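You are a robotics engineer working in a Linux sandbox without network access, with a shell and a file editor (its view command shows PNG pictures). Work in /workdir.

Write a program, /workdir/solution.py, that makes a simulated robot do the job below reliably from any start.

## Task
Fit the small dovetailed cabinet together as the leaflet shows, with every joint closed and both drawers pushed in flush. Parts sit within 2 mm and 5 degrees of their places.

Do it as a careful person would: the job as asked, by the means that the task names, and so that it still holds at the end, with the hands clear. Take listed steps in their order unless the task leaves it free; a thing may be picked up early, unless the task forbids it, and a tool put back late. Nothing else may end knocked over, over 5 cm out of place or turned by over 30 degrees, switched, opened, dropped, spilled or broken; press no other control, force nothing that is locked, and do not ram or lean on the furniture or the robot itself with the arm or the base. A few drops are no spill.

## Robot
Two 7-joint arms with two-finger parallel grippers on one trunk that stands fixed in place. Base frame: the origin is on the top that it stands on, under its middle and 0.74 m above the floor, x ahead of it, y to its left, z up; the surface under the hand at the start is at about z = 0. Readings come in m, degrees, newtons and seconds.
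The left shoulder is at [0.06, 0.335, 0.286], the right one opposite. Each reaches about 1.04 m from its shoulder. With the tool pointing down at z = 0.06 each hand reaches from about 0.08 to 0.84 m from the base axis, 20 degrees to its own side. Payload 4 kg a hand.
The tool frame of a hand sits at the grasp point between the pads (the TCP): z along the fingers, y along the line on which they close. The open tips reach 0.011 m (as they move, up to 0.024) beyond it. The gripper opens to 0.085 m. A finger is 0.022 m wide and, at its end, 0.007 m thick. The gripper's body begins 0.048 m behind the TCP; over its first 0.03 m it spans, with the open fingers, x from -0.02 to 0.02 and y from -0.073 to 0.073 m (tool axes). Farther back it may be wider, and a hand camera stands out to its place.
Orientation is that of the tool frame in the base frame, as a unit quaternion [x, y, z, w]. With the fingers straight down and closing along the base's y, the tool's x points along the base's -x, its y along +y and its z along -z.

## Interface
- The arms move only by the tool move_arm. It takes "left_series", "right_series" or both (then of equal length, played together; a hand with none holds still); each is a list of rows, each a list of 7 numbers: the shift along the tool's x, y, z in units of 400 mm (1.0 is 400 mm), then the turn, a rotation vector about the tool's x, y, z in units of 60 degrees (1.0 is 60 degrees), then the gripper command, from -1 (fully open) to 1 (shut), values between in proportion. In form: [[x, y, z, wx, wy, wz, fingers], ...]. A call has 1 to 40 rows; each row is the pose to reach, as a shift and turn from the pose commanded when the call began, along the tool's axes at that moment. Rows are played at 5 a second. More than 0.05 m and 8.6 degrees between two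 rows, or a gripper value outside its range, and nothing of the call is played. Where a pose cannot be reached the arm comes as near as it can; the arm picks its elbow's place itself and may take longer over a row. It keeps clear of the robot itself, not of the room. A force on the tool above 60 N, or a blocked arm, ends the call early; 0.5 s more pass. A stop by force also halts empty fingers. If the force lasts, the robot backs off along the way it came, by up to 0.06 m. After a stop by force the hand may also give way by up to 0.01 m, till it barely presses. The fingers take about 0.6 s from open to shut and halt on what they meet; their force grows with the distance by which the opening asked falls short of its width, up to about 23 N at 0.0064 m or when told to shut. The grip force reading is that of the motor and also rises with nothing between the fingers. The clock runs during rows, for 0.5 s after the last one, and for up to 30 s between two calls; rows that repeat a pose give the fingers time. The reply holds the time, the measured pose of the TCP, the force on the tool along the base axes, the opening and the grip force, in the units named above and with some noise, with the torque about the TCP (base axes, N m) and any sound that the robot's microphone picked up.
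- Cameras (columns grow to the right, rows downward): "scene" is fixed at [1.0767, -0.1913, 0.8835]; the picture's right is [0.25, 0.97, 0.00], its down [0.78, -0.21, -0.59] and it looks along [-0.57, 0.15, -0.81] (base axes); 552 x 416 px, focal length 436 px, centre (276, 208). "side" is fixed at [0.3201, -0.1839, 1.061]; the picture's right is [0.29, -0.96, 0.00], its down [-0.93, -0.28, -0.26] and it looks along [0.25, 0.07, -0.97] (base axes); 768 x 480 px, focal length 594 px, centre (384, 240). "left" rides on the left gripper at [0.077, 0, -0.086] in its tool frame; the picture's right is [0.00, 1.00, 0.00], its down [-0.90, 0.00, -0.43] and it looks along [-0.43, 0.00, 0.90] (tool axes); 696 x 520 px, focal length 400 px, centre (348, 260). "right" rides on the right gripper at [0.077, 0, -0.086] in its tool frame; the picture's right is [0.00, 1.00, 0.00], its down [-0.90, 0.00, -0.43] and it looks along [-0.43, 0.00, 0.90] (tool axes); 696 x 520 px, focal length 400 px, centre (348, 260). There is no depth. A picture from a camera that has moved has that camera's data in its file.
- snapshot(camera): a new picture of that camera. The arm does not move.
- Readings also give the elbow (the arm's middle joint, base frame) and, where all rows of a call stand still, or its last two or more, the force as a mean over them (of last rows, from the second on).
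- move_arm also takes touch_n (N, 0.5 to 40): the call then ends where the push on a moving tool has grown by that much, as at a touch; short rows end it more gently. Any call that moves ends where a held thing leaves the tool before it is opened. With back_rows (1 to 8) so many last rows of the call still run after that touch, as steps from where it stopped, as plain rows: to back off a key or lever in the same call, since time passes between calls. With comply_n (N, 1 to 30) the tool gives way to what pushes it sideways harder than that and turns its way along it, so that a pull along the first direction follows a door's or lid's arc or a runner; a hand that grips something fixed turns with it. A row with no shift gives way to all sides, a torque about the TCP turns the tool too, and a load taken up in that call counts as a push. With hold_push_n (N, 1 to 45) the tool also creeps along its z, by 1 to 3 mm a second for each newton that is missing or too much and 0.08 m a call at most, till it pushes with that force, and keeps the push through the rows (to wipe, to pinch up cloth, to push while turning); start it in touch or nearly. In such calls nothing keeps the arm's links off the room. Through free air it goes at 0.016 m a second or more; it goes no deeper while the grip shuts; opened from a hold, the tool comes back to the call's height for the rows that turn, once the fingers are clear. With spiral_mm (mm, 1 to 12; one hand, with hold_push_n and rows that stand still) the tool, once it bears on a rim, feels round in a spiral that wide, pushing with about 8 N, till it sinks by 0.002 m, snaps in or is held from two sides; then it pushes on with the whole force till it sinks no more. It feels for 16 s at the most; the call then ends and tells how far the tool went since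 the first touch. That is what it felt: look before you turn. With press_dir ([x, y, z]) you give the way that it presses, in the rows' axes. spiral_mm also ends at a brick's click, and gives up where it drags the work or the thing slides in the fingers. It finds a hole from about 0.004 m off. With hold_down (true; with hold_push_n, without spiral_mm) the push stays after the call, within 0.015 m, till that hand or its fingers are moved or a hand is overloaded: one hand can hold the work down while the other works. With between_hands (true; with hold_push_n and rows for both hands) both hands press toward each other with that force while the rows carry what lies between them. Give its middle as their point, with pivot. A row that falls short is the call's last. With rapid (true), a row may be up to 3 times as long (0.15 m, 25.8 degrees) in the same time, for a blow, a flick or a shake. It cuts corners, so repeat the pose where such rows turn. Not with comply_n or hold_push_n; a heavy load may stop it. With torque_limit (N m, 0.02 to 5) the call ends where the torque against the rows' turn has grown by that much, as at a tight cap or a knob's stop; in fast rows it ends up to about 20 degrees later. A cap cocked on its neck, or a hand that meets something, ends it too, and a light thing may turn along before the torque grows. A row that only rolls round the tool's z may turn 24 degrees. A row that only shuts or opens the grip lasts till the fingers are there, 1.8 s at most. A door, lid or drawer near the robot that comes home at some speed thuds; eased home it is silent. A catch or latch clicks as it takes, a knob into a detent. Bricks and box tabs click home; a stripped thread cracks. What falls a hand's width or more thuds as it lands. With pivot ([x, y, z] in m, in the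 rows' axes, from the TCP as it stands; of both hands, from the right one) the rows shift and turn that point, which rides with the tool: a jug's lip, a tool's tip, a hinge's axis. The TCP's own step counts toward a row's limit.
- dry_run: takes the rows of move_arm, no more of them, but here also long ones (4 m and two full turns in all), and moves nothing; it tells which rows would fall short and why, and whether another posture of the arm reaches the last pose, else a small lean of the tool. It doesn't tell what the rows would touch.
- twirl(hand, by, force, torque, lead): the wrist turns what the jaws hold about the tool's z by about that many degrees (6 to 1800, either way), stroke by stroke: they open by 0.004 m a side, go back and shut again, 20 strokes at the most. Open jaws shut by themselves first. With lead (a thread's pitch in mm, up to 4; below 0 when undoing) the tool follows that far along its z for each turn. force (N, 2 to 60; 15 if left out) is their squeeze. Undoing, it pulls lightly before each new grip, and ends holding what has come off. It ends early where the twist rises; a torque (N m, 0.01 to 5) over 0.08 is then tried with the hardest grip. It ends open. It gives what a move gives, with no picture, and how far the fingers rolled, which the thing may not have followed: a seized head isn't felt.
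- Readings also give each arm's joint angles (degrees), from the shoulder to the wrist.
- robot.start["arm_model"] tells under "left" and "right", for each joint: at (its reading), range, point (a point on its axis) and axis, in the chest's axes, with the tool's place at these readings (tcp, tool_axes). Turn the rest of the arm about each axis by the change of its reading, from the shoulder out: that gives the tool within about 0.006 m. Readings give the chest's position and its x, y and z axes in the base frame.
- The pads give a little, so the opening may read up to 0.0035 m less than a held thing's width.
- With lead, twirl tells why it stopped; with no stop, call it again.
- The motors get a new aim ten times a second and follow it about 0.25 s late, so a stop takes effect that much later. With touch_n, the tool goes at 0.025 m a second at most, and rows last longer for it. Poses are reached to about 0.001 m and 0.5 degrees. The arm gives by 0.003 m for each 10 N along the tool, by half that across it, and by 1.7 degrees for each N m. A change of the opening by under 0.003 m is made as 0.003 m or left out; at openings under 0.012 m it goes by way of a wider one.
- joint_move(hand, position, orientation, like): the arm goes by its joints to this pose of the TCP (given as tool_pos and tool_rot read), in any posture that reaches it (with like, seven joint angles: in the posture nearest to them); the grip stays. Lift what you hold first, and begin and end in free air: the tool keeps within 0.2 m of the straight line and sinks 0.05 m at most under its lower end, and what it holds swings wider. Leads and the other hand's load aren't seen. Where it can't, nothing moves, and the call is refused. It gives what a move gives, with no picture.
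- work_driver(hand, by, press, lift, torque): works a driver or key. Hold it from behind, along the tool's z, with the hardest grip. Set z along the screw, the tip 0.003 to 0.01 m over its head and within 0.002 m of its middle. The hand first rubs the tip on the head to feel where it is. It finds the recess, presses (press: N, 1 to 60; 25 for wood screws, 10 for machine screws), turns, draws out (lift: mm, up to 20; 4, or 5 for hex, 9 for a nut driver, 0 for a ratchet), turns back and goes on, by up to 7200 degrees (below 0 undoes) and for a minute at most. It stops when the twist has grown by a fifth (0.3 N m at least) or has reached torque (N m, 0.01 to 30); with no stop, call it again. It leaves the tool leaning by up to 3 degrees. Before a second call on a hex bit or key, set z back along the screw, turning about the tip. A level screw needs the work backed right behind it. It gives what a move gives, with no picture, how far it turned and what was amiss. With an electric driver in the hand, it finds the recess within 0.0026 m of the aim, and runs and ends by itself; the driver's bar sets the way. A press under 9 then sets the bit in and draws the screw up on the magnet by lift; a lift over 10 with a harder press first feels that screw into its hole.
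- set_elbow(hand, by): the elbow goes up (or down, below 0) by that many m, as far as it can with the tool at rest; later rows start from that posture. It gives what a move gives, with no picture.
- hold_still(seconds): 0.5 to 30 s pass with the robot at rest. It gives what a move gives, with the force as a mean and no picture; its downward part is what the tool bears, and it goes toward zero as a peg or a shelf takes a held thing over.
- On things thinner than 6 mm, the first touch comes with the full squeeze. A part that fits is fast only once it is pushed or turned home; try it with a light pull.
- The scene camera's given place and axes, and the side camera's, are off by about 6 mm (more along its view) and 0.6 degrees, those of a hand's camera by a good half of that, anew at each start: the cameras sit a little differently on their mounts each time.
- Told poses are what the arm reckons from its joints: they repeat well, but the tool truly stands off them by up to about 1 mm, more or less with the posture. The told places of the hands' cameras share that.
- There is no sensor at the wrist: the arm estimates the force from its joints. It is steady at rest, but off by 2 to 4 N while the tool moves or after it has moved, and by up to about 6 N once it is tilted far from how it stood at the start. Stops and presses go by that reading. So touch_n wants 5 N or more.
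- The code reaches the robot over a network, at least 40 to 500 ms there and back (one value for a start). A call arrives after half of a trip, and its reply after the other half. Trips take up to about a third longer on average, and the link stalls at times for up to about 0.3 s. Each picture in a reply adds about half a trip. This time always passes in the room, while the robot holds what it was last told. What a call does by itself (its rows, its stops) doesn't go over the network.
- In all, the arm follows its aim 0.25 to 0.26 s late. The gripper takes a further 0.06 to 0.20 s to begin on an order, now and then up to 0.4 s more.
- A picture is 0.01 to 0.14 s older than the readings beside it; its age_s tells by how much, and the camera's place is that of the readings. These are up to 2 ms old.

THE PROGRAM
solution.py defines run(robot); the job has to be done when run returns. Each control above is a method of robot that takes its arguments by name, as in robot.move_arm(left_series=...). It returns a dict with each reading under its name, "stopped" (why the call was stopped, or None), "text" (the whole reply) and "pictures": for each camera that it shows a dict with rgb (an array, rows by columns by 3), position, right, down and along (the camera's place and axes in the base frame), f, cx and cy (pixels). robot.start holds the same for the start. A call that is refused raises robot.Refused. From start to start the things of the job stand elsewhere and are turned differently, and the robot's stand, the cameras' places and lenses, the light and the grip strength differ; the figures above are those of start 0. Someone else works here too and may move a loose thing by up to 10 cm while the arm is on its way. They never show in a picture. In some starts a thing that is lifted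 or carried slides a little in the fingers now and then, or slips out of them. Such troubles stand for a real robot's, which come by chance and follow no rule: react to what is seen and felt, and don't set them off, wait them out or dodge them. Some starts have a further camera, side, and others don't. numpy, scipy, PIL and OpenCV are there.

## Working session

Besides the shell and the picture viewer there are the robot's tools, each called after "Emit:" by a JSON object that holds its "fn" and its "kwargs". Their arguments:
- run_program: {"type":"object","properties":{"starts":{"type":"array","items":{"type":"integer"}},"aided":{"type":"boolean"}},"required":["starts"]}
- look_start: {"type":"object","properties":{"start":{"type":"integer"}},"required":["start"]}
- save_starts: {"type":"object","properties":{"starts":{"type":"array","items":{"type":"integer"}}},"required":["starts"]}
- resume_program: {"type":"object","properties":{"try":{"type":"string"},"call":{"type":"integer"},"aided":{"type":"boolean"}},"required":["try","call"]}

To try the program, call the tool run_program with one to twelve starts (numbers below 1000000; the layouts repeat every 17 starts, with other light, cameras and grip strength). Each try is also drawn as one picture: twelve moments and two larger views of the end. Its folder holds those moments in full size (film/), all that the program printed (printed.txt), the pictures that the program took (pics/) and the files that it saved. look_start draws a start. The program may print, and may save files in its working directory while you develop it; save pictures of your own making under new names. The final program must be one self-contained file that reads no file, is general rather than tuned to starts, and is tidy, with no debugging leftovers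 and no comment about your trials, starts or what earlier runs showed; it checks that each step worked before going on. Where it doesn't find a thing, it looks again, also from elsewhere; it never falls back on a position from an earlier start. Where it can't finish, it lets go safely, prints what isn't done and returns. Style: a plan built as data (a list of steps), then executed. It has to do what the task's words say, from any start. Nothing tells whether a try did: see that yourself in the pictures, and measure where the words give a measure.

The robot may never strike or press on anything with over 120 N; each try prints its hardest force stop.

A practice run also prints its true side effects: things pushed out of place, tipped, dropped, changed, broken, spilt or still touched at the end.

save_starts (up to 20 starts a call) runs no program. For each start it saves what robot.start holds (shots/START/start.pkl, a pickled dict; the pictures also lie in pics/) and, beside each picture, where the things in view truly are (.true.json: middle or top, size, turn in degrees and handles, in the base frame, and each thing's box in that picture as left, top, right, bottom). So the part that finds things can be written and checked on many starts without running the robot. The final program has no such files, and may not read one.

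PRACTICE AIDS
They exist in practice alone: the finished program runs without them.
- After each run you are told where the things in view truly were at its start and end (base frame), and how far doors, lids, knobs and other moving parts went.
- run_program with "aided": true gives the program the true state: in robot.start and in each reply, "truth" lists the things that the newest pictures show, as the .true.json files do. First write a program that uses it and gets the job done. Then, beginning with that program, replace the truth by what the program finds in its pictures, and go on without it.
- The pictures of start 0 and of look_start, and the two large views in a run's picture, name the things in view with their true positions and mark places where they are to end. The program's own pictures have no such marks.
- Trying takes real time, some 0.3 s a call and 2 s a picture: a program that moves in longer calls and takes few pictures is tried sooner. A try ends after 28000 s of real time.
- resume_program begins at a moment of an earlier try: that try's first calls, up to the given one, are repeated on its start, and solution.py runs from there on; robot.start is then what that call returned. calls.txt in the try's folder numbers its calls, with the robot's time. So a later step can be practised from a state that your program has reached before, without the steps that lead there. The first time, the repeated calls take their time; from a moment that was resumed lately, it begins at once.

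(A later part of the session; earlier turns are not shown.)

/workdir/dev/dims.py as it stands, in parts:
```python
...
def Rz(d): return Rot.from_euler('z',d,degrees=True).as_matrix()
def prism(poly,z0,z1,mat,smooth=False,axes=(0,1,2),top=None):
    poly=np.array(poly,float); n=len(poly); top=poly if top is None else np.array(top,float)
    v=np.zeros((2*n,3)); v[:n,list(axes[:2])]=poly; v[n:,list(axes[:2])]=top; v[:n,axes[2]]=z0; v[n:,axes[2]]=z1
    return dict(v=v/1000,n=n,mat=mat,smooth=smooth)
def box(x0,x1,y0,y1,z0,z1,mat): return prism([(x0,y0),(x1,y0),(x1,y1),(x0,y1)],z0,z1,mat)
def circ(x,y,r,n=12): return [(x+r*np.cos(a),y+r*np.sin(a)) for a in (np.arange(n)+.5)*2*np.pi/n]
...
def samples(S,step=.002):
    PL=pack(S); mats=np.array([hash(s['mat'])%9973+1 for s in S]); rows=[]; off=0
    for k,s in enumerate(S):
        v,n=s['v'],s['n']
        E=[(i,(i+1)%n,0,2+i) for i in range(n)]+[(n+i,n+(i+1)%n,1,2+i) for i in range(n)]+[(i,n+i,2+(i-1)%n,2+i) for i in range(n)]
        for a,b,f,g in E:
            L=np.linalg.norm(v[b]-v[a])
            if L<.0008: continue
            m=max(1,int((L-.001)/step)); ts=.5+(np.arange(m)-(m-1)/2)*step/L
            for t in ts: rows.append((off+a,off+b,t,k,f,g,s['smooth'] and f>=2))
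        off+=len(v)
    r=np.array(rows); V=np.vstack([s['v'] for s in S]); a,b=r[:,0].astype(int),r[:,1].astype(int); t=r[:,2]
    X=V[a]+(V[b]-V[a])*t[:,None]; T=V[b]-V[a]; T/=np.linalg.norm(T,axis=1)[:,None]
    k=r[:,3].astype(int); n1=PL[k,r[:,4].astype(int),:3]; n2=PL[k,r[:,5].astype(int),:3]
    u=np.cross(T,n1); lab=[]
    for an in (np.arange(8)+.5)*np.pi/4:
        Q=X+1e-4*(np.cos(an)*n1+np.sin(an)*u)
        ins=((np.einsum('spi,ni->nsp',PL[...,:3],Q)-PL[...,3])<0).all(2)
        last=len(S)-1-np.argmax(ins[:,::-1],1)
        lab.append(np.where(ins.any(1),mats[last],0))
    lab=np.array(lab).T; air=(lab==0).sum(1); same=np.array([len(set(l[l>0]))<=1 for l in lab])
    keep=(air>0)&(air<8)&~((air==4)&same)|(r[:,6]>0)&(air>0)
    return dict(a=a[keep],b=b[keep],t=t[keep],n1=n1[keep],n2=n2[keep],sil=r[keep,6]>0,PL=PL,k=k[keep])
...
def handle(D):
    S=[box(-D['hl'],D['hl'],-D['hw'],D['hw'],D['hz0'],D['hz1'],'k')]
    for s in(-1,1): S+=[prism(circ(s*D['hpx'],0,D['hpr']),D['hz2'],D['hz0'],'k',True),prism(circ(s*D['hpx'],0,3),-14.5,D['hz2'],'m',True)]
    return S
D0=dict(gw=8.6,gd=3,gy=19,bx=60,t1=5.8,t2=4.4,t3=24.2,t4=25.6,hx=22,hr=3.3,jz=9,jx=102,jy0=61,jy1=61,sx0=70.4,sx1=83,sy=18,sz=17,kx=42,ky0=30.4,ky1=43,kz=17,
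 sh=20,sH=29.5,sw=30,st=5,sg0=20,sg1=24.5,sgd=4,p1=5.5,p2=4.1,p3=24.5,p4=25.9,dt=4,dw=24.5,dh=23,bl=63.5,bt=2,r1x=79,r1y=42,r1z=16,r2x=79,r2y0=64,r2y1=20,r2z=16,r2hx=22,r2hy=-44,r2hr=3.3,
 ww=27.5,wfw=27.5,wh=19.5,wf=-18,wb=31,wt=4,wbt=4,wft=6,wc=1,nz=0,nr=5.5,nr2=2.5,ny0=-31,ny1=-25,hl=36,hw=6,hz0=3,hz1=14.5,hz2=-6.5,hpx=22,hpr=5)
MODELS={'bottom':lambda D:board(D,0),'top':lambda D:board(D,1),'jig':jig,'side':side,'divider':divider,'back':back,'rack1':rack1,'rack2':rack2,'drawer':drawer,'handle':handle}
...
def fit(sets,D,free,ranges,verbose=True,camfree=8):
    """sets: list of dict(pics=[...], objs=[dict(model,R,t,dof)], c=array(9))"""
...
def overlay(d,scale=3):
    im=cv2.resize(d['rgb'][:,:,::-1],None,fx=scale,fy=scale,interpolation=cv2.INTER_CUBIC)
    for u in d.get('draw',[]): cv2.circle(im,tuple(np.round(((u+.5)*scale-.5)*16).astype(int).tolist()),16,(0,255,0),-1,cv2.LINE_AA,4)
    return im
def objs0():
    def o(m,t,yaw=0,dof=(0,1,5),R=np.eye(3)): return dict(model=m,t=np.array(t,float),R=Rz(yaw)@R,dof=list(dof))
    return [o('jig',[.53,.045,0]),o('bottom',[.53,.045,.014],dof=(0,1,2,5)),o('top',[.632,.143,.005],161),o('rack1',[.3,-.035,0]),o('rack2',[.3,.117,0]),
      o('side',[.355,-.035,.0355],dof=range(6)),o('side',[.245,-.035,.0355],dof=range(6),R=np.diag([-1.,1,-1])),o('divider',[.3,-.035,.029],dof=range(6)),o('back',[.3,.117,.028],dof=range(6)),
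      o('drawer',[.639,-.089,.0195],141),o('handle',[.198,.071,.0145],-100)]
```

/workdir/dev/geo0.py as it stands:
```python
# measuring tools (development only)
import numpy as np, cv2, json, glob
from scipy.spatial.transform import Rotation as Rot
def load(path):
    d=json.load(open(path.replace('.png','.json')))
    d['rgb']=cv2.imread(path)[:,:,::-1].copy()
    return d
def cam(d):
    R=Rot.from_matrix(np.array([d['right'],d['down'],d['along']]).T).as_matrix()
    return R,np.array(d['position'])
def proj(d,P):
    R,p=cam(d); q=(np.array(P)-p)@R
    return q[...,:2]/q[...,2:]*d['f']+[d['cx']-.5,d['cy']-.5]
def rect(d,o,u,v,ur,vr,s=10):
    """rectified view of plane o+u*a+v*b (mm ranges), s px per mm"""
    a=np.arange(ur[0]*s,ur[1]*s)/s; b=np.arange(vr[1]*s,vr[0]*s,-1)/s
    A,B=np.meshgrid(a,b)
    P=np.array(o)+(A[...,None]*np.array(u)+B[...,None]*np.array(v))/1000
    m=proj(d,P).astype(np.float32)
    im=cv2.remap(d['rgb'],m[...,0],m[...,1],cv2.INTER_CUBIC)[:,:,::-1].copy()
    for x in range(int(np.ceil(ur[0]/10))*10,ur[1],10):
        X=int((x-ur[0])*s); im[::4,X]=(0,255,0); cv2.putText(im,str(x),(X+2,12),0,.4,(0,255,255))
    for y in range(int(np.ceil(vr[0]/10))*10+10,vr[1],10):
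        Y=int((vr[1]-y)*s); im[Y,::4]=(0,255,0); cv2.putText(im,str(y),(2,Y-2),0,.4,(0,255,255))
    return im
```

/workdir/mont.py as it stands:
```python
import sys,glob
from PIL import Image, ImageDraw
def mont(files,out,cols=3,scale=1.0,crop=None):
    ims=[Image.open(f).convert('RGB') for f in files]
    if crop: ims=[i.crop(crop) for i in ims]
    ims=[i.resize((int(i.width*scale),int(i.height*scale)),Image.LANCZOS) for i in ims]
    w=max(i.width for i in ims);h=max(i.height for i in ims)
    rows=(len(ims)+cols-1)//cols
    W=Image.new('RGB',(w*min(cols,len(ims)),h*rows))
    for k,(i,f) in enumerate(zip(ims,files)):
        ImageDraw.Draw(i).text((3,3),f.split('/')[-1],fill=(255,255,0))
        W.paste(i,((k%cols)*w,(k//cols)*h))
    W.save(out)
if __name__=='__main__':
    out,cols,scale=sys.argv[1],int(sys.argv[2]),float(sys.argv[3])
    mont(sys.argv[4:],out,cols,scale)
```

Emit:
{"fn": "run_program", "kwargs": {"starts": [16], "aided": true}}

```text
start 16: the program ran to its end; ended at 276 s after 114 calls; force stops 0; side effects: none; picture: runs/006_start16/film.png
truly, at the start (base frame, m): cabinet top middle [0.319, -0.148, 0.005], turned -1.0 degrees; cabinet side middle [0.265, 0.355, 0.036], turned 90.0 degrees; small drawer middle [0.244, -0.32, 0.02], turned -127.0 degrees; cabinet side middle [0.265, 0.245, 0.036], turned -90.0 degrees; small drawer middle [0.181, -0.22, 0.02], turned -55.0 degrees; divider middle [0.265, 0.3, 0.029], turned -90.0 degrees; back panel middle [0.417, 0.3, 0.028], turned -90.0 degrees; cabinet handle middle [0.43, 0.017, 0.009], turned -53.0 degrees; leaflet middle [0.644, 0.032, 0.133], turned -100.0 degrees; cabinet bottom middle [0.345, 0.07, 0.014], turned -90.0 degrees
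truly, at the end (base frame, m): cabinet top middle [0.319, -0.148, 0.005], turned -1.0 degrees; cabinet side middle [0.265, 0.355, 0.036], turned 90.0 degrees; small drawer middle [0.242, -0.321, 0.02], turned -128.0 degrees; cabinet side middle [0.265, 0.245, 0.036], turned -90.0 degrees; small drawer middle [0.181, -0.22, 0.02], turned -55.0 degrees; divider middle [0.265, 0.3, 0.029], turned -90.0 degrees; back panel middle [0.417, 0.3, 0.028], turned -90.0 degrees; cabinet handle middle [0.432, 0.016, 0.006], turned -54.0 degrees; cabinet bottom middle [0.345, 0.07, 0.014], turned -90.0 degrees; leaflet middle [0.644, 0.032, 0.133], turned -100.0 degrees
1 -0.6 -0.2  0.3  0.3 -0.2] q [ 19.  29.   0. 117.  21.  41.  54.] dt 4.0 None fk [0.3 0.2 0.1] 2.4
   cam in tool [ 77.13  -0.31 -87.4 ] [-0.4314  0.0013  0.9021] [ 0.2 -0.1  0.2]
go left [0.4172 0.2867 0.2   ] err mm [-0.4  0.4 -0.3] deg [-0.16 -0.16 -0.02] F [-2.0, -0.3, 1.6] w 0.0852 stop None pics [] q [15.7, 17.4, -3.6, 109.4, 17.3, 59.3, 61.3] t 245.6
jm left [0.284 0.3   0.2  ] err [ 0.2 -0.1 -0.3] dq [ 1.9 -0.2  2.2  0.2 -0.4 -0.2  0.6] q [  5.  12.   0. 118.  -2.  69.  -4.] dt 4.2 None fk [-0.2 -0.2  0.3] 2.5
jm left [0.284 0.3   0.094] err [-0.3 -0.1 -0.7] dq [-0.1  0.1 -0.2 -0.   0.1 -0.1 -0.1] q [  5.  26.   0. 127.  -2.  47.  -3.] dt 2.0 None fk [ 0.6 -0.1  0. ] 1.5
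   cam in tool [ 77.27   0.7  -87.21] [-0.4326 -0.0007  0.9016] [-0.2 -0.1 -0.4]
jm left [0.274 0.309 0.095] err [-0.2 -0.5 -0. ] dq [ 0.9  0.1  0.8 -0.1 -0.1  0.3  0.1] q [ -8.  20.   0. 136. -15.  37. -25.] dt 2.2 None fk [-0.1  0.2 -0.1] 1.5
   cam in tool [ 76.9    0.71 -86.88] [-0.43   -0.0026  0.9029] [-0.  -0.5 -0. ]
jm left [0.274 0.291 0.095] err [ 0.5 -0.2 -0. ] dq [ 0.3 -0.   0.3  0.  -0.1 -0.2  0.1] q [ 19.  21.  -0. 134.  10.  39.  17.] dt 3.2 None fk [ 0.1  0.1 -0.2] 2.2
   cam in tool [ 76.95  -0.02 -87.28] [-0.4312  0.0007  0.9022] [ 0.5 -0.3 -0.1]
no ik [0.23774178 0.3        0.09086022]
go left [0.2748 0.2904 0.2   ] err mm [-0.6  0.6  0. ] deg [-0.2  -0.15 -0.15] F [-1.1, -0.5, -1.0] w 0.0852 stop None pics [] q [17.9, 6.0, -1.1, 124.5, 7.2, 62.4, 22.0] t 262.2
jm left [0.35 0.15 0.15] err [ 0.  -0.2 -0.2] dq [-1.7  0.1 -2.   0.   0.8 -0.2 -0.8] q [ 32.  17.  -0. 119.   0.  43.  58.] dt 2.7 None fk [ 0.1  0.6 -0.6] 1.8
go left [0.35   0.1498 0.1498] err mm [-0.4  0.3  0.1] deg [0.   0.   0.08] F [-1.0, 0.2, 1.5] w 0.0852 stop None pics [] q [29.9, 17.3, -2.0, 119.3, 0.7, 43.3, 57.6] t 266.6
0.0852
go left [0.3496 0.1501 0.1499] err mm [0.  0.1 0. ] deg [0. 0. 0.] F [-1.0, 0.0, 1.6] w 0.0592 stop None pics [] q [29.9, 17.3, -2.0, 119.3, 0.7, 43.3, 57.6] t 268.9
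0.0592
go left [0.3496 0.1502 0.1499] err mm [0. 0. 0.] deg [0. 0. 0.] F [-1.1, 0.1, 1.5] w 0.0343 stop None pics [] q [29.9, 17.3, -2.0, 119.3, 0.7, 43.3, 57.6] t 271.1
0.0343
go left [0.3496 0.1502 0.1499] err mm [0. 0. 0.] deg [0. 0. 0.] F [-1.0, 0.0, 1.6] w 0.0172 stop None pics [] q [29.9, 17.3, -2.0, 119.3, 0.7, 43.3, 57.6] t 273.4
0.0172
go left [0.3496 0.1502 0.1499] err mm [0. 0. 0.] deg [0. 0. 0.] F [-1.1, 0.0, 1.6] w 0.0 stop None pics [] q [29.9, 17.3, -2.0, 119.3, 0.7, 43.3, 57.6] t 275.7
0.0
```

```bash
cd /workdir; grep -v '^go' runs/006_start16/printed.txt | cut -c1-200 | head -60; ls runs/006_start16/pics/*.png | tr '\n' ' ' | sed 's#runs/006_start16/pics/##g'; F=($(ls runs/006_start16/pics/*right.png | tail -n +2)); python3 - <<'E'
import glob,sys
sys.path.insert(0,'.')
from mont import mont
F=sorted(glob.glob('runs/006_start16/pics/*.png'))[4:]
mont(F[4:28],'/tmp/a.png',6,1.0,(180,140,520,400))
E
```

```text
park [-2.9, -4.9, -2.4, 59.6, -0.5, 60.4, 139.8] 2.8 None
jm right [0.36  0.055 0.2  ] err [ 0.2  0.3 -0.3] dq [-0.8 -0.  -1.4  0.   0.8 -0.3 -0.8] q [ 42.  30.   0.  89. -17.  63. 101.] dt 4.4 None fk [-0.3 -0.   0.3] 3.2
jm right [0.36  0.055 0.078] err [ 0.1 -0.  -0.4] dq [-1.   0.2 -1.2 -0.1  0.6 -0.2 -0.2] q [ 42.  40.  -0.  97. -22.  46. 109.] dt 1.9 None fk [ 0.4 -0.1 -0.4] 1.8
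   cam in tool [ 77.11   0.02 -85.12] [-0.43    0.0006  0.9028] [ 0.5  0.2 -0. ]
jm right [0.345 0.083 0.08 ] err [-0.3 -0.2  0.8] dq [ 0.5  0.   0.8 -0.2 -0.5  0.2  0.3] q [60. 48. -0. 78.  8. 67. 26.] dt 5.2 None fk [ 0.5  0.  -0.2] 3.2
   cam in tool [ 77.85   0.08 -85.76] [-0.4297 -0.      0.903 ] [ 0.1 -0.4  0.1]
jm right [0.33  0.055 0.078] err [ 0.1 -0.5 -0.1] dq [-0.3  0.  -0.1  0.1 -0.9 -0.   0.9] q [ 57.  32.   0. 116.  11.  17. -22.] dt 3.6 None fk [-0.4 -0.4 -0.4] 2.2
   cam in tool [ 77.36  -0.58 -85.19] [-0.431  -0.001   0.9024] [ 0.1 -0.2 -0. ]
jm right [0.346 0.07  0.082] err [0.2 0.3 0.3] dq [ 0.1  0.   0.1 -0.2 -0.1  0.2  0. ] q [ 52.  41.  -0.  92.  -5.  50. -49.] dt 2.9 None fk [-0.2  0.6  0.1] 1.8
   cam in tool [ 77.12  -0.7  -85.44] [-0.4311 -0.0005  0.9023] [0.1 0.3 0.3]
jm right [0.358 0.057 0.079] err [-0.4  0.2 -0.4] dq [ 0.4  0.   0.5  0.2 -0.4 -0.1  0.1] q [ 40.  41.  -0.  97. -27.  47. -66.] dt 2.4 None fk [-0.3 -0.4 -0.5] 1.7
   cam in tool [ 76.64  -0.58 -85.53] [-0.4313  0.0013  0.9022] [-0.5  0.3 -0.4]
jm right [0.345 0.097 0.076] err [0.2 0.1 0.3] dq [ 0.9  0.1  1.9  0.1 -1.5 -0.   0.8] q [  68.   54.   12.   68.    0.   76. -149.] dt 5.3 None fk [-0.5 -0.2 -0. ] 3.1
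   cam in tool [ 75.92  -0.27 -85.85] [-0.4317  0.0012  0.9021] [0.1 0.  0.3]
jm right [ 0.319 -0.172  0.2  ] err [-0.2 -0.3 -0.4] dq [ 3.  -0.1  3.5  0.  -0.6  0.5  0.8] q [-26.   7. -34. 129. -29.  44. -78.] dt 4.9 None fk [-0.4 -0.1 -0.1] 3.5
jm right [ 0.319 -0.172  0.068] err [-0.6 -0.  -0.2] dq [-0.   0.1  0.4  0.3 -1.   0.4  1.1] q [  6.  28.   0. 141. -73.  26. -27.] dt 3.4 None fk [ 0.  -0.   0.3] 3.0
   cam in tool [ 76.53  -0.36 -85.65] [-0.4308  0.002   0.9024] [-0.3 -0.   0.1]
jm right [ 0.319 -0.121  0.067] err [ 0.3  0.  -0.4] dq [ 1.   0.2  1.7 -0.  -1.4 -0.1  1.5] q [  56.   36.    8.  113.   11.   48. -148.] dt 7.2 None fk [-0.3 -0.6 -0. ] 4.3
   cam in tool [ 76.43  -0.18 -85.58] [-0.4322  0.0005  0.9018] [ 0.2  0.  -0.4]
jm right [ 0.319 -0.124  0.068] err [ 0.1 -0.1  0.1] dq [-0.4  0.  -0.6 -0.   0.4  0.1 -0.5] q [ 52.  38.  -0. 110.  18.  53.  23.] dt 9.7 None fk [ 0.4 -0.   0. ] 5.7
   cam in tool [ 77.5    0.38 -86.  ] [-0.4271 -0.0003  0.9041] [-0.  -0.1 -0.1]
jm right [ 0.32  -0.108  0.06 ] err [0.3 0.1 0.2] dq [ 0.3 -0.1  0.5  0.1 -0.2 -0.3  0. ] q [58. 49. -0. 97. 21. 70. 18.] dt 1.9 None fk [0.4 0.1 0. ] 1.1
   cam in tool [ 77.56   0.2  -86.31] [-0.4277  0.0004  0.9039] [ 0.3 -0.1  0.3]
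jm right [ 0.318 -0.148  0.073] err [-0.5 -0.4  0. ] dq [-2.2  0.2 -2.9 -0.1  3.7  0.4 -3.6] q [ 38.  24.  -0. 133.   8.  20. 133.] dt 6.8 None fk [-0.3 -0.5 -0.6] 4.2
   cam in tool [ 76.59   0.75 -85.54] [-0.4294  0.0011  0.9031] [-0.4 -0.2 -0.1]
jm right [ 0.32  -0.148  0.073] err [-0.2 -0.2 -0.2] dq [ 0.5 -0.   0.6  0.3 -0.4 -0.3  0.5] q [ 32.  27.   0. 125.  -5.  31. -29.] dt 9.2 None fk [-0.3 -0.3 -0.4] 6.4
   cam in tool [ 77.    -0.72 -85.33] [-0.4332 -0.0021  0.9013] [-0.2 -0.2 -0.2]
no ik [np.float64(0.23669534834602496), np.float64(-0.31449555016155706), 0.2]
jm right [ 0.269 -0.339  0.2  ] err [ 0.  -0.1 -0.5] dq [ 1.6 -0.4  2.  -0.  -0.5 -0.   0.7] q [-53.  18. -47. 120.   1.  68. 148.] dt 9.9 None fk [0.3 0.1 0.2] 6.1
jm right [ 0.269 -0.339  0.06 ] err [ 0.  -0.2 -0.1] dq [-1.7  0.4 -2.2 -0.   1.9 -0.  -2. ] q [-29.  33. -18. 130.   0.  39. 155.] dt 2.3 None fk [-0.3 -0.1 -0.2] 1.9
   cam in tool [ 76.95   0.66 -85.28] [-0.4293 -0.0006  0.9032] [ 0.  -0.3 -0.1]
jm right [ 0.252 -0.309  0.069] err [ 0.5 -0.2  0. ] dq [ 0.   0.1  0.2 -0.3 -0.1  0.3  0.6] q [ 26.  33.  -0. 131.  18.  45.  10.] dt 8.3 None fk [ 0.3 -0.2  0.1] 4.8
   cam in tool [ 77.53  -0.12 -85.75] [-0.4309 -0.0005  0.9025] [ 0.4 -0.2 -0.1]
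no ik [ 0.24519147 -0.32847777  0.07026371]
jm right [ 0.263 -0.295  0.06 ] err [-0.1 -0.4  0.2] dq [ 2.2  0.2  2.6  0.1 -1.7 -0.2  2. ] q [  33.   31.   10.  133.   10.   38. -160.] dt 9.6 None fk [-0.   0.3 -0.3] 6.3
   cam in tool [ 75.72   0.63 -85.91] [-0.4289  0.0017  0.9034] [-0.1 -0.4  0.2]
no ik [ 0.23716281 -0.31484781  0.07026371]
no ik [ 0.2358855  -0.33076831  0.06917246]
park [0.2, -5.0, -0.1, 60.1, 0.7, 60.0, -158.7] 128.6 None
jm left [0.413 0.004 0.2  ] err [-0.5  0.3 -0.2] dq [-0.7  0.1 -1.1 -0.1  0.4  0.5 -0.3] q [66. 34.  0. 94. 42. 69. 55.] dt 5.1 None fk [-0.2 -0.3 -0.3] 3.7
jm left [0.413 0.004 0.055] err [-0.2  0.1 -0.8] dq [-0.5  0.2 -0.8 -0.2  0.7  0.6 -0.3] q [66. 49.  0. 99. 49. 55. 39.] dt 1.7 None fk [0.5 0.  0.3] 1.1
   cam in tool [ 76.08  -0.54 -86.62] [-0.4301  0.0006  0.9028] [ 0.  -0.1 -0.1]
jm left [0.455 0.036 0.049] err [-0.4 -0.3  0. ] dq [ 0.3  0.1  0.4 -0.3 -0.2  0.5  0.2] q [ 24.  50.   0.  86. -24.  59. 134.] dt 5.9 None fk [ 0.6 -0.4  0.6] 3.9
   cam in tool [ 77.05  -1.01 -87.19] [-0.4302  0.0015  0.9027] [-0.5 -0.2  0. ]
jm left [0.427 0.021 0.06 ] err [ 0.4 -0.2 -0.1] dq [ 2.1  0.1  2.7 -0.2 -5.5  1.   5.1] q [  36.   35.    0.  119.  -35.   10. -130.] dt 14.2 None fk [ 0.5 -0.6 -0.1] 8.5
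   cam in tool [ 75.54   0.07 -86.54] [-0.4288 -0.0014  0.9034] [ 0.4 -0.2 -0.2]
jm left [0.43  0.017 0.06 ] err [-0.   0.4 -0.3] dq [-1.8  0.2 -2.5 -0.1  3.6  0.5 -3.4] q [ 46.  37.   0. 111.  23.  23. 122.] dt 13.5 None fk [ 0.4 -0.1 -0.3] 7.8
   cam in tool [ 75.93  -0.94 -86.91] [-0.4293  0.0033  0.9031] [-0.   0.3 -0.2]
jm left [0.411 0.042 0.049] err [-0.1  0.5  0.2] dq [ 2.6 -0.1  3.6 -0.   6.6  1.6 -6.9] q [  34.   35.    0.  128. -121.    9.  138.] dt 8.2 None fk [ 0.4  0.1 -0.4] 5.1
   cam in tool [ 78.13  -0.04 -86.64] [-0.432   0.0006  0.9018] [-0.1  0.4  0.2]
jm left [0.444 0.028 0.057] err [ 0.2  0.4 -0.2] dq [-0.   0.1 -0.1 -0.1  0.2  0.  -0. ] q [ 20.  54.   0.  82. -31.  68. -40.] dt 9.7 None fk [ 0.  -0.2 -0.1] 6.2
   cam in tool [ 76.53   0.78 -87.28] [-0.4303  0.0002  0.9026] [ 0.1  0.4 -0.1]
jm left [0.438 0.006 0.058] err [-0.   0.2 -0.3] dq [-0.9  0.2 -1.9 -0.3  1.4  0.2 -0.8] q [43. 62.  0. 57.  5. 90.  8.] dt 3.6 None fk [ 0.9 -0.1  0.4] 2.4
   cam in tool [ 77.2   -0.25 -87.33] [-0.4321  0.0008  0.9019] [-0.   0.1  0. ]
jm left [0.398 0.3   0.2  ] err [ 0.2 -0.4 -0.1] dq [ 2.3 -0.1  2.3 -0.1 -0.6  0.1  0.4] q [-50.   4. -59. 131.  14.  28. 160.] dt 8.4 None fk [-0.1 -0.3 -0.2] 5.4
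jm left [0.398 0.3   0.093] err [-0.1  0.  -0.1] dq [-2.5  0.1 -2.8  0.1 -2.3  0.8  2.4] q [  7.  19.   0. 143. 115.   3.  58.] dt 6.1 None fk [-0.4  0.1 -0.3] 4.8
   cam in tool [ 75.88  -0.45 -86.86] [-0.4297  0.0012  0.903 ] [-0.   0.2 -0. ]
jm left [0.417 0.27  0.088] err [-0.4 -0.   0.1] dq [ 1.5 -0.   1.9  0.1 -1.1 -0.4  1. ] q [  27.   33.   -0.  114.   29.   48. -139.] dt 11.1 None fk [-0.3  0.2 -0.1] 6.9
   cam in tool [ 76.95   0.6  -87.14] [-0.4304 -0.001   0.9027] [-0.4 -0.1 -0. ]
jm left [0.424 0.3   0.095] err [ 0.1  0.6 -0.2] dq [-0.2  0.  -0.4 -0.1  0.6  0.1 -0.9] q [  4.  31.  -0. 110.  -1.  48.  -3.] dt 8.0 None fk [ 0.4 -0.2  0.4] 4.9
000_left.png 000_right.png 000_scene.png 000_side.png 007_right.png 011_right.png 015_right.png 018_right.png 022_right.png 026_right.png 032_right.png 036_right.png 040_right.png 043_right.png 047_right.png 051_right.png 058_right.png 062_right.png 066_right.png 074_left.png 078_left.png 082_left.png 086_left.png 090_left.png 094_left.png 097_left.png 103_left.png 107_left.png 110_left.png 114_left.png 119_left.png 123_left.png 126_left.png 130_left.png 132_left.png 135_left.png 137_left.png 139_left.png 
```

View /tmp/a.png

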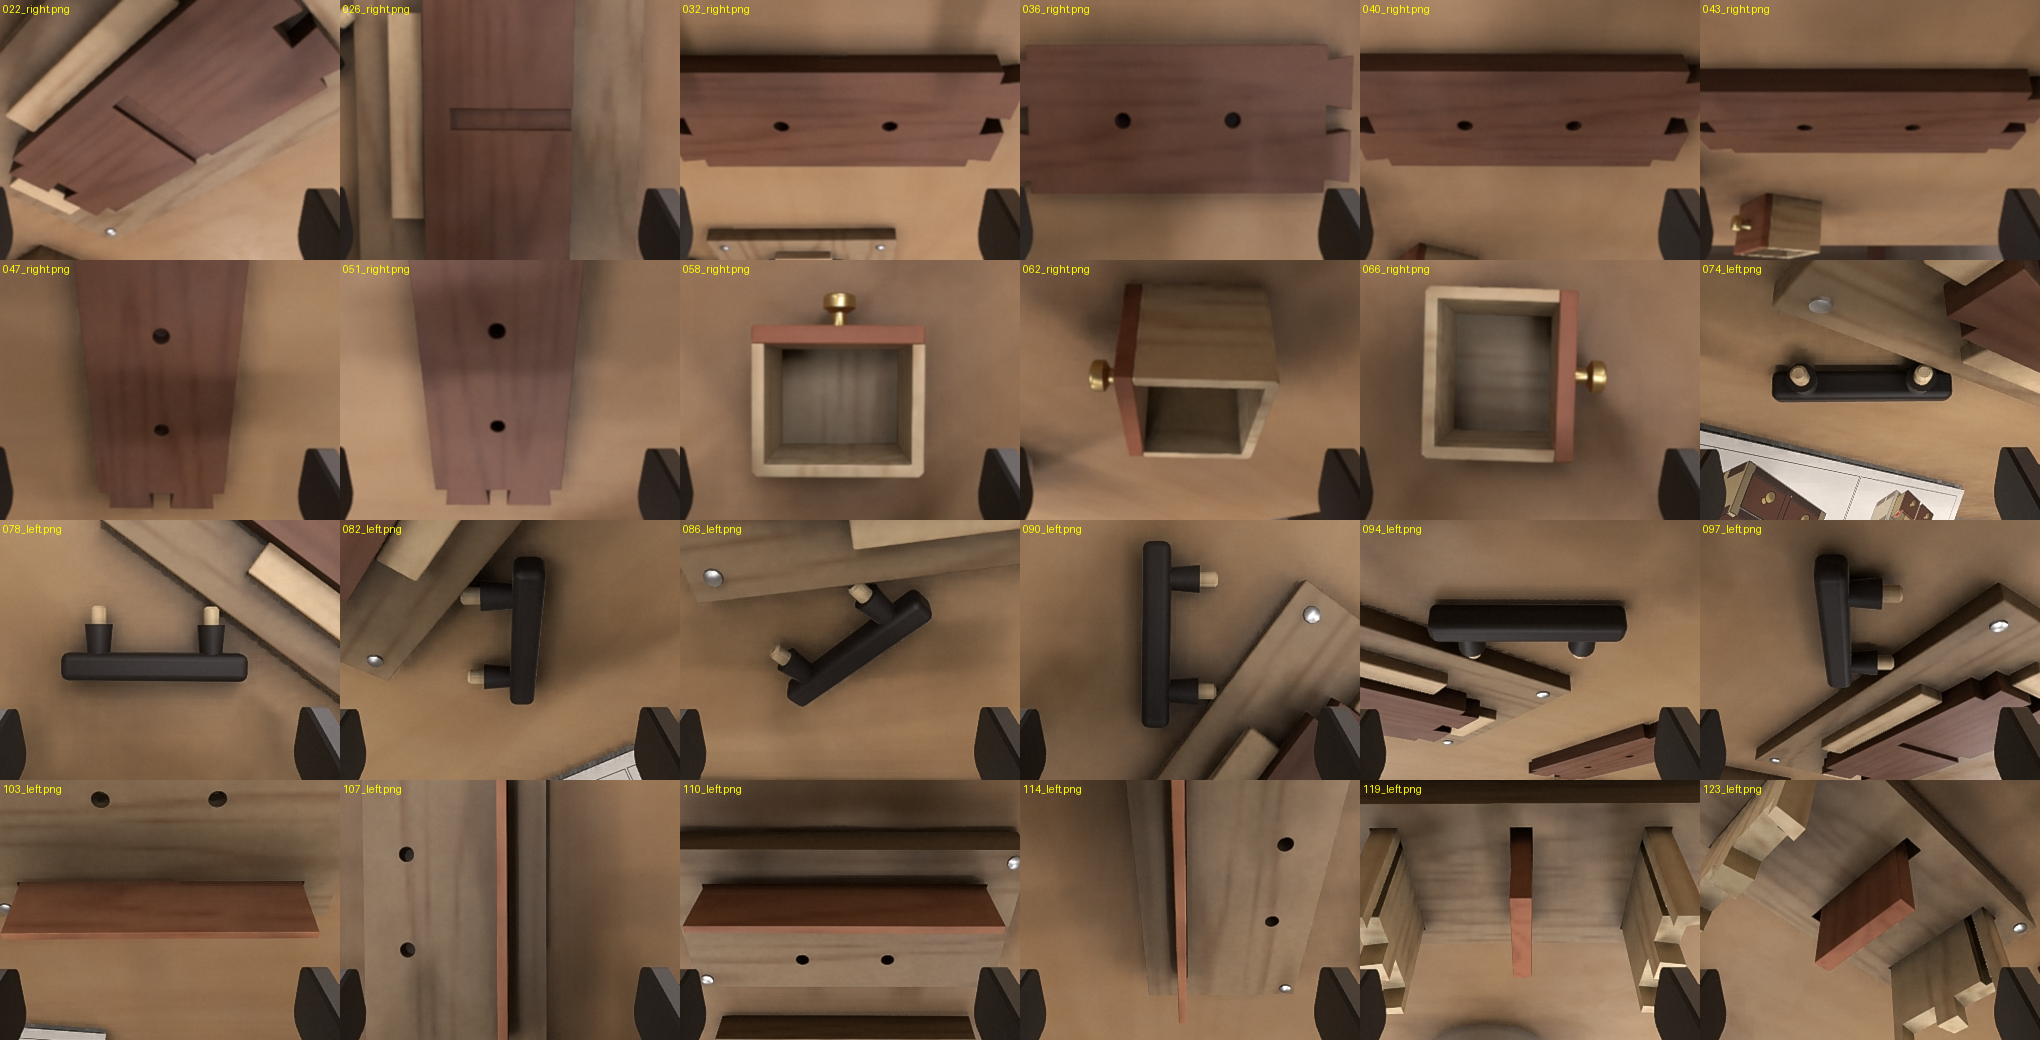

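```bash
cd /workdir; python3 - <<'E'
import cv2,numpy as np
out=[]
for n in ('032','040','043'):
    im=cv2.imread(f'runs/006_start16/pics/{n}_right.png')[180:250,160:540].astype(float)
    out.append(cv2.resize((im*3.5).clip(0,255).astype(np.uint8),None,fx=4,fy=4,interpolation=cv2.INTER_CUBIC))
cv2.imwrite('/tmp/a.png',np.vstack(out))
E
python3 mont.py /tmp/b.png 3 0.8 runs/006_start16/pics/{130,132,135,137,139}_left.png runs/006_start16/film/11*.png
```

```text
(no output)
```

View /tmp/a.png

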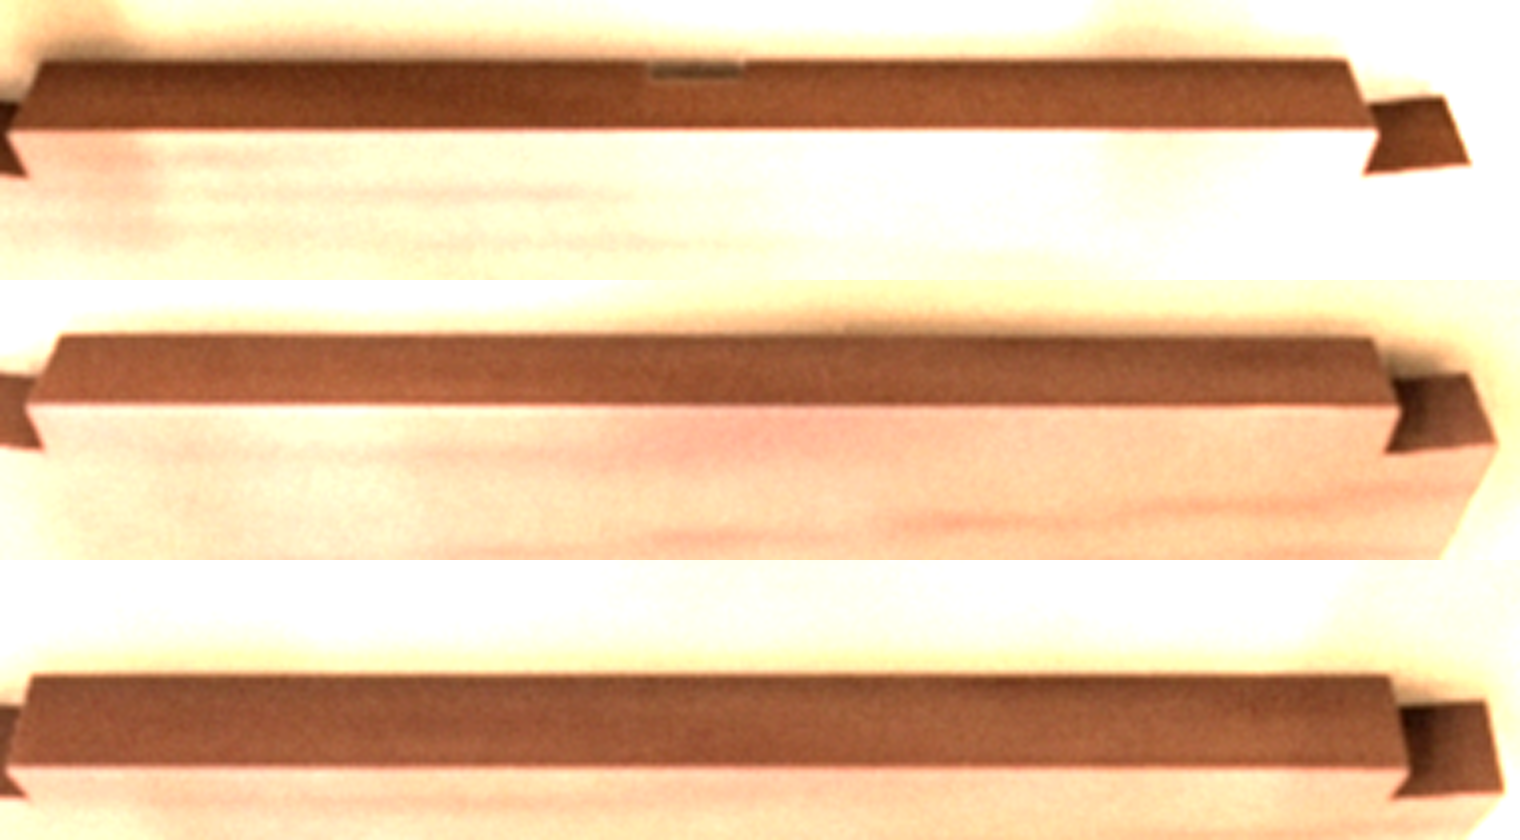

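View /tmp/b.png

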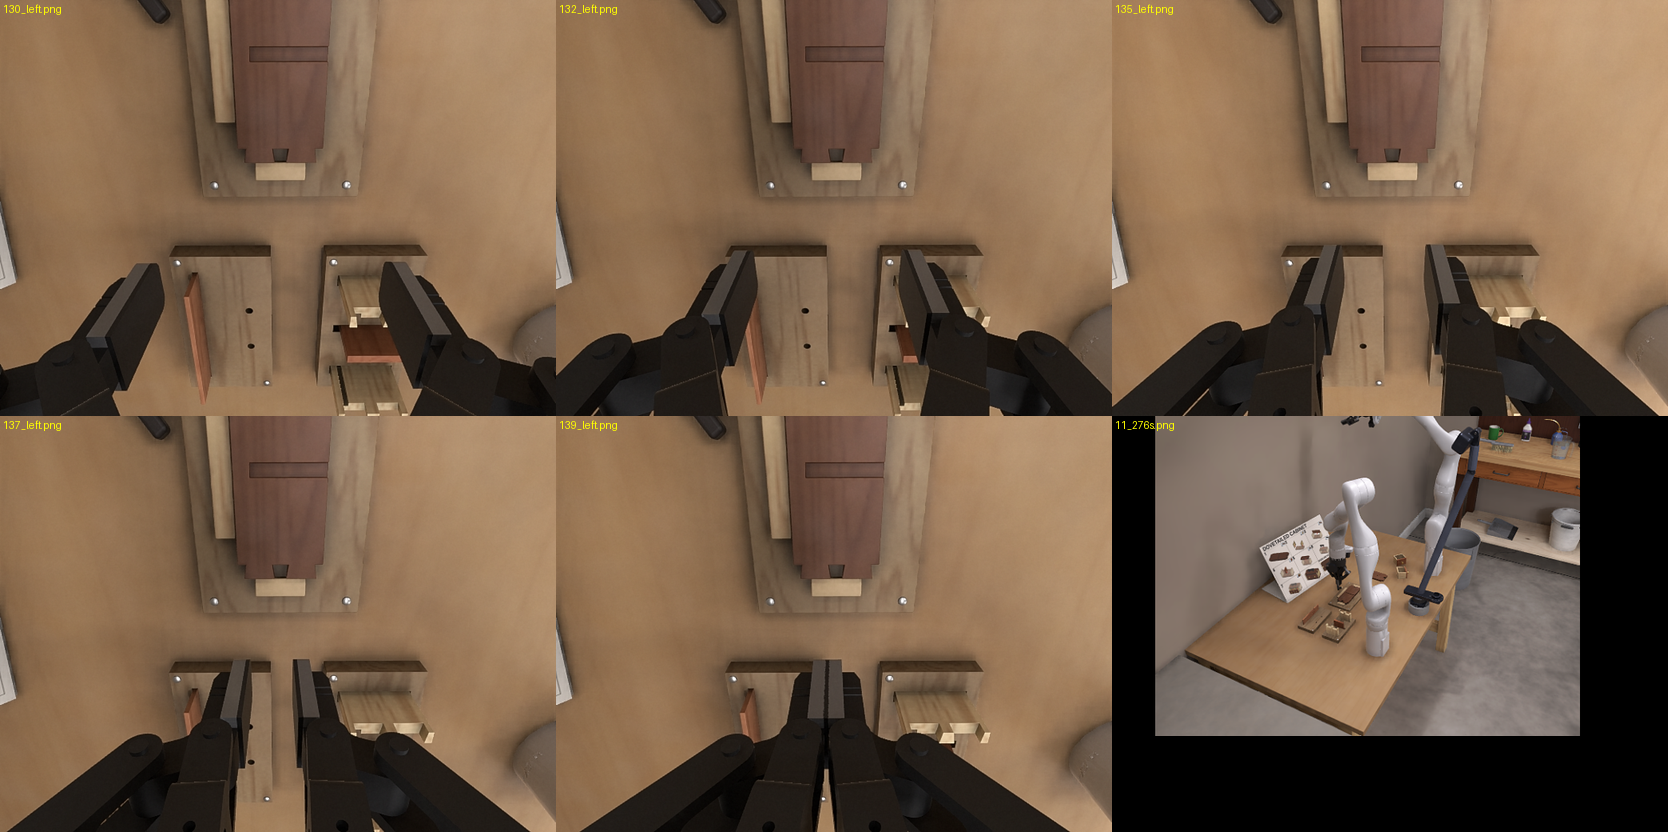

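```bash
cd /workdir; python3 - <<'E'
s=open('dev/dims.py').read()
s=s.replace("s['smooth'] and f>=2","s['smooth']")
s=s.replace("""    S=[box(-D['hl'],D['hl'],-D['hw'],D['hw'],D['hz0'],D['hz1'],'k')]
    for s in(-1,1): S+=[prism(circ(s*D['hpx'],0,D['hpr']),D['hz2'],D['hz0'],'k',True),prism(circ(s*D['hpx'],0,3),-14.5,D['hz2'],'m',True)]
""","""    r=D['hrr']; sec=[(cy+r*np.cos(a),cz+r*np.sin(a)) for k,(cy,cz) in enumerate([(D['hw']-r,D['hz1']-r),(r-D['hw'],D['hz1']-r),(r-D['hw'],D['hz0']+r),(D['hw']-r,D['hz0']+r)]) for a in (k+np.array([0,.5,1]))*np.pi/2]
    S=[prism(sec,-D['hl'],D['hl'],'k',True,(1,2,0))]
    for s in(-1,1): S+=[prism(circ(s*D['hpx'],0,D['hpr']),D['hz2'],D['hz0'],'k',True,top=circ(s*D['hpx'],0,D['hpr2'])),prism(circ(s*D['hpx'],0,D['hqr']),D['hz3'],D['hz2'],'m',True)]
""")
s=s.replace("hz0=3,hz1=14.5,hz2=-6.5,hpx=22,hpr=5)","hz0=4,hz1=14.5,hz2=-7,hz3=-14.5,hpx=21.6,hpr=4.3,hpr2=5.3,hqr=3,hrr=2.5)").replace("hx=22,hr","hx=21.6,hr").replace("r2hx=22","r2hx=21.6").replace("jx=102,jy0=61,jy1=61","jx=100,jy0=60,jy1=60").replace("r1x=79,r1y=42,r1z=16,r2x=79","r1x=80,r1y=42,r1z=17,r2x=80").replace("r2z=16","r2z=17").replace("nr=5.5,nr2=2.5","nr=6,nr2=2.3")
open('dev/dims.py','w').write(s)
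E
cat > /tmp/t.py <<'E'
import sys,pickle; sys.path.insert(0,'/workdir/dev')
from dims import *
np.set_printoptions(suppress=True,linewidth=200)
F=sorted(glob.glob('runs/004_start0/pics/*right.png'))[1:]
pics=[load(f) for f in F]; pics=[pics[i] for i in (0,1,2,3,7,8,9,10,11,12,13,14,15,16,17,18,19)]
def o(m,t,yaw=0,dof=(0,1,5),R=np.eye(3)): return dict(model=m,t=np.array(t,float),R=Rz(yaw)@R,dof=list(dof))
def O16(): return [o('jig',[.345,.07,0],-90),o('bottom',[.345,.07,.014],-90,dof=(0,1,2,5)),o('top',[.319,-.148,.005],-1),o('rack1',[.265,.3,0],-90),o('rack2',[.417,.3,0],-90),
      o('side',[.265,.245,.0355],-90,dof=range(6)),o('side',[.265,.355,.0355],-90,dof=range(6),R=np.diag([-1.,1,-1])),o('divider',[.265,.3,.029],-90,dof=range(6)),o('back',[.417,.3,.028],-90,dof=range(6)),
      o('drawer',[.242,-.321,.0195],-128),o('handle',[.432,.016,.006],-54,range(6),Rot.from_euler('x',-90,degrees=True).as_matrix())]
L=lambda ns,h:[load(f'runs/006_start16/pics/{n:03d}_{h}.png') for n in ns]
S=[dict(pics=pics,objs=objs0(),c=np.array([.9,-4.7,-8.5,-.45,0,0,0,0,0])),
   dict(pics=L([7,11,15,18,22,26,32,36,40,43,47,51,62,66],'right'),objs=[x for x in O16() if x['model'] in('jig','bottom','top','drawer')],c=np.zeros(9)),
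   dict(pics=L([78,82,86,90,94,97,103,107,110,114,119,123,126,130],'left'),objs=[x for x in O16() if x['model'] not in('top','drawer')],c=np.zeros(9))]
for s in S[1:]:
    t=dict(pics=s['pics'],objs=[dict(o,dof=[]) for o in s['objs'] if o['model'] in('bottom','side','divider','top','back')],c=s['c'])
    fit([t],D0,[],[16,10,6,4],camfree=6); s['c']=t['c']
for s in S: fit([s],D0,[],[6,4],camfree=6)
for s in S:
    for d in s['pics']: d.pop('fl',None)
pickle.dump(S,open('/tmp/S.pkl','wb'))
cv2.imwrite('/tmp/a.png',np.vstack([np.hstack([overlay(S[a]['pics'][i],1.5)[130:630,220:820] for a,i in r]) for r in (((1,13),(1,7),(2,0)),((2,2),(2,11),(2,8)))]))
E
time python3 /tmp/t.py
```

```text
range 16 n 3116 rms 2.348 [array([ 2.06,  0.08,  3.89, -0.33,  0.48, -0.3 ,  0.  ,  0.  ,  0.62])]
range 10 n 3390 rms 1.494 [array([ 2.47,  0.05,  4.4 , -0.42,  0.44, -0.34,  0.  ,  0.  ,  0.75])]
range 6 n 3247 rms 1.145 [array([ 2.58,  0.41,  4.33, -0.39,  0.41, -0.37,  0.  ,  0.  ,  0.59])]
range 4 n 2937 rms 0.842 [array([ 2.67,  0.86,  3.91, -0.31,  0.34, -0.37,  0.  ,  0.  ,  0.47])]
range 16 n 4536 rms 2.495 [array([ 1.99, -0.36, -2.98,  0.32,  0.07,  0.44,  0.  ,  0.  ,  0.47])]
range 10 n 4613 rms 1.281 [array([ 2.13, -0.57, -3.07,  0.3 ,  0.1 ,  0.48,  0.  ,  0.  ,  0.35])]
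range 6 n 4554 rms 0.762 [array([ 1.97, -0.64, -3.02,  0.29,  0.13,  0.46,  0.  ,  0.  ,  0.26])]
range 4 n 4491 rms 0.58 [array([ 1.8 , -0.68, -3.04,  0.28,  0.17,  0.45,  0.  ,  0.  ,  0.23])]
range 6 n 12829 rms 0.729 [array([ 1.4 , -4.64, -8.43, -0.27, -0.15,  0.07,  0.  ,  0.  ,  0.46])]
range 4 n 12505 rms 0.573 [array([ 1.43, -4.64, -8.37, -0.25, -0.16,  0.09,  0.  ,  0.  ,  0.33])]
range 6 n 6308 rms 0.845 [array([ 2.62,  0.28,  3.71, -0.3 ,  0.31, -0.35,  0.  ,  0.  ,  0.79])]
range 4 n 6581 rms 0.609 [array([ 2.7 ,  0.32,  3.48, -0.27,  0.29, -0.34,  0.  ,  0.  ,  0.63])]
range 6 n 9651 rms 0.781 [array([ 2.19, -0.82, -3.26,  0.24,  0.14,  0.44,  0.  ,  0.  , -0.2 ])]
range 4 n 9786 rms 0.6 [array([ 2.26, -0.8 , -3.24,  0.26,  0.12,  0.43,  0.  ,  0.  , -0.18])]
real	2m37.974s
user	2m38.243s
sys	0m0.574s
```

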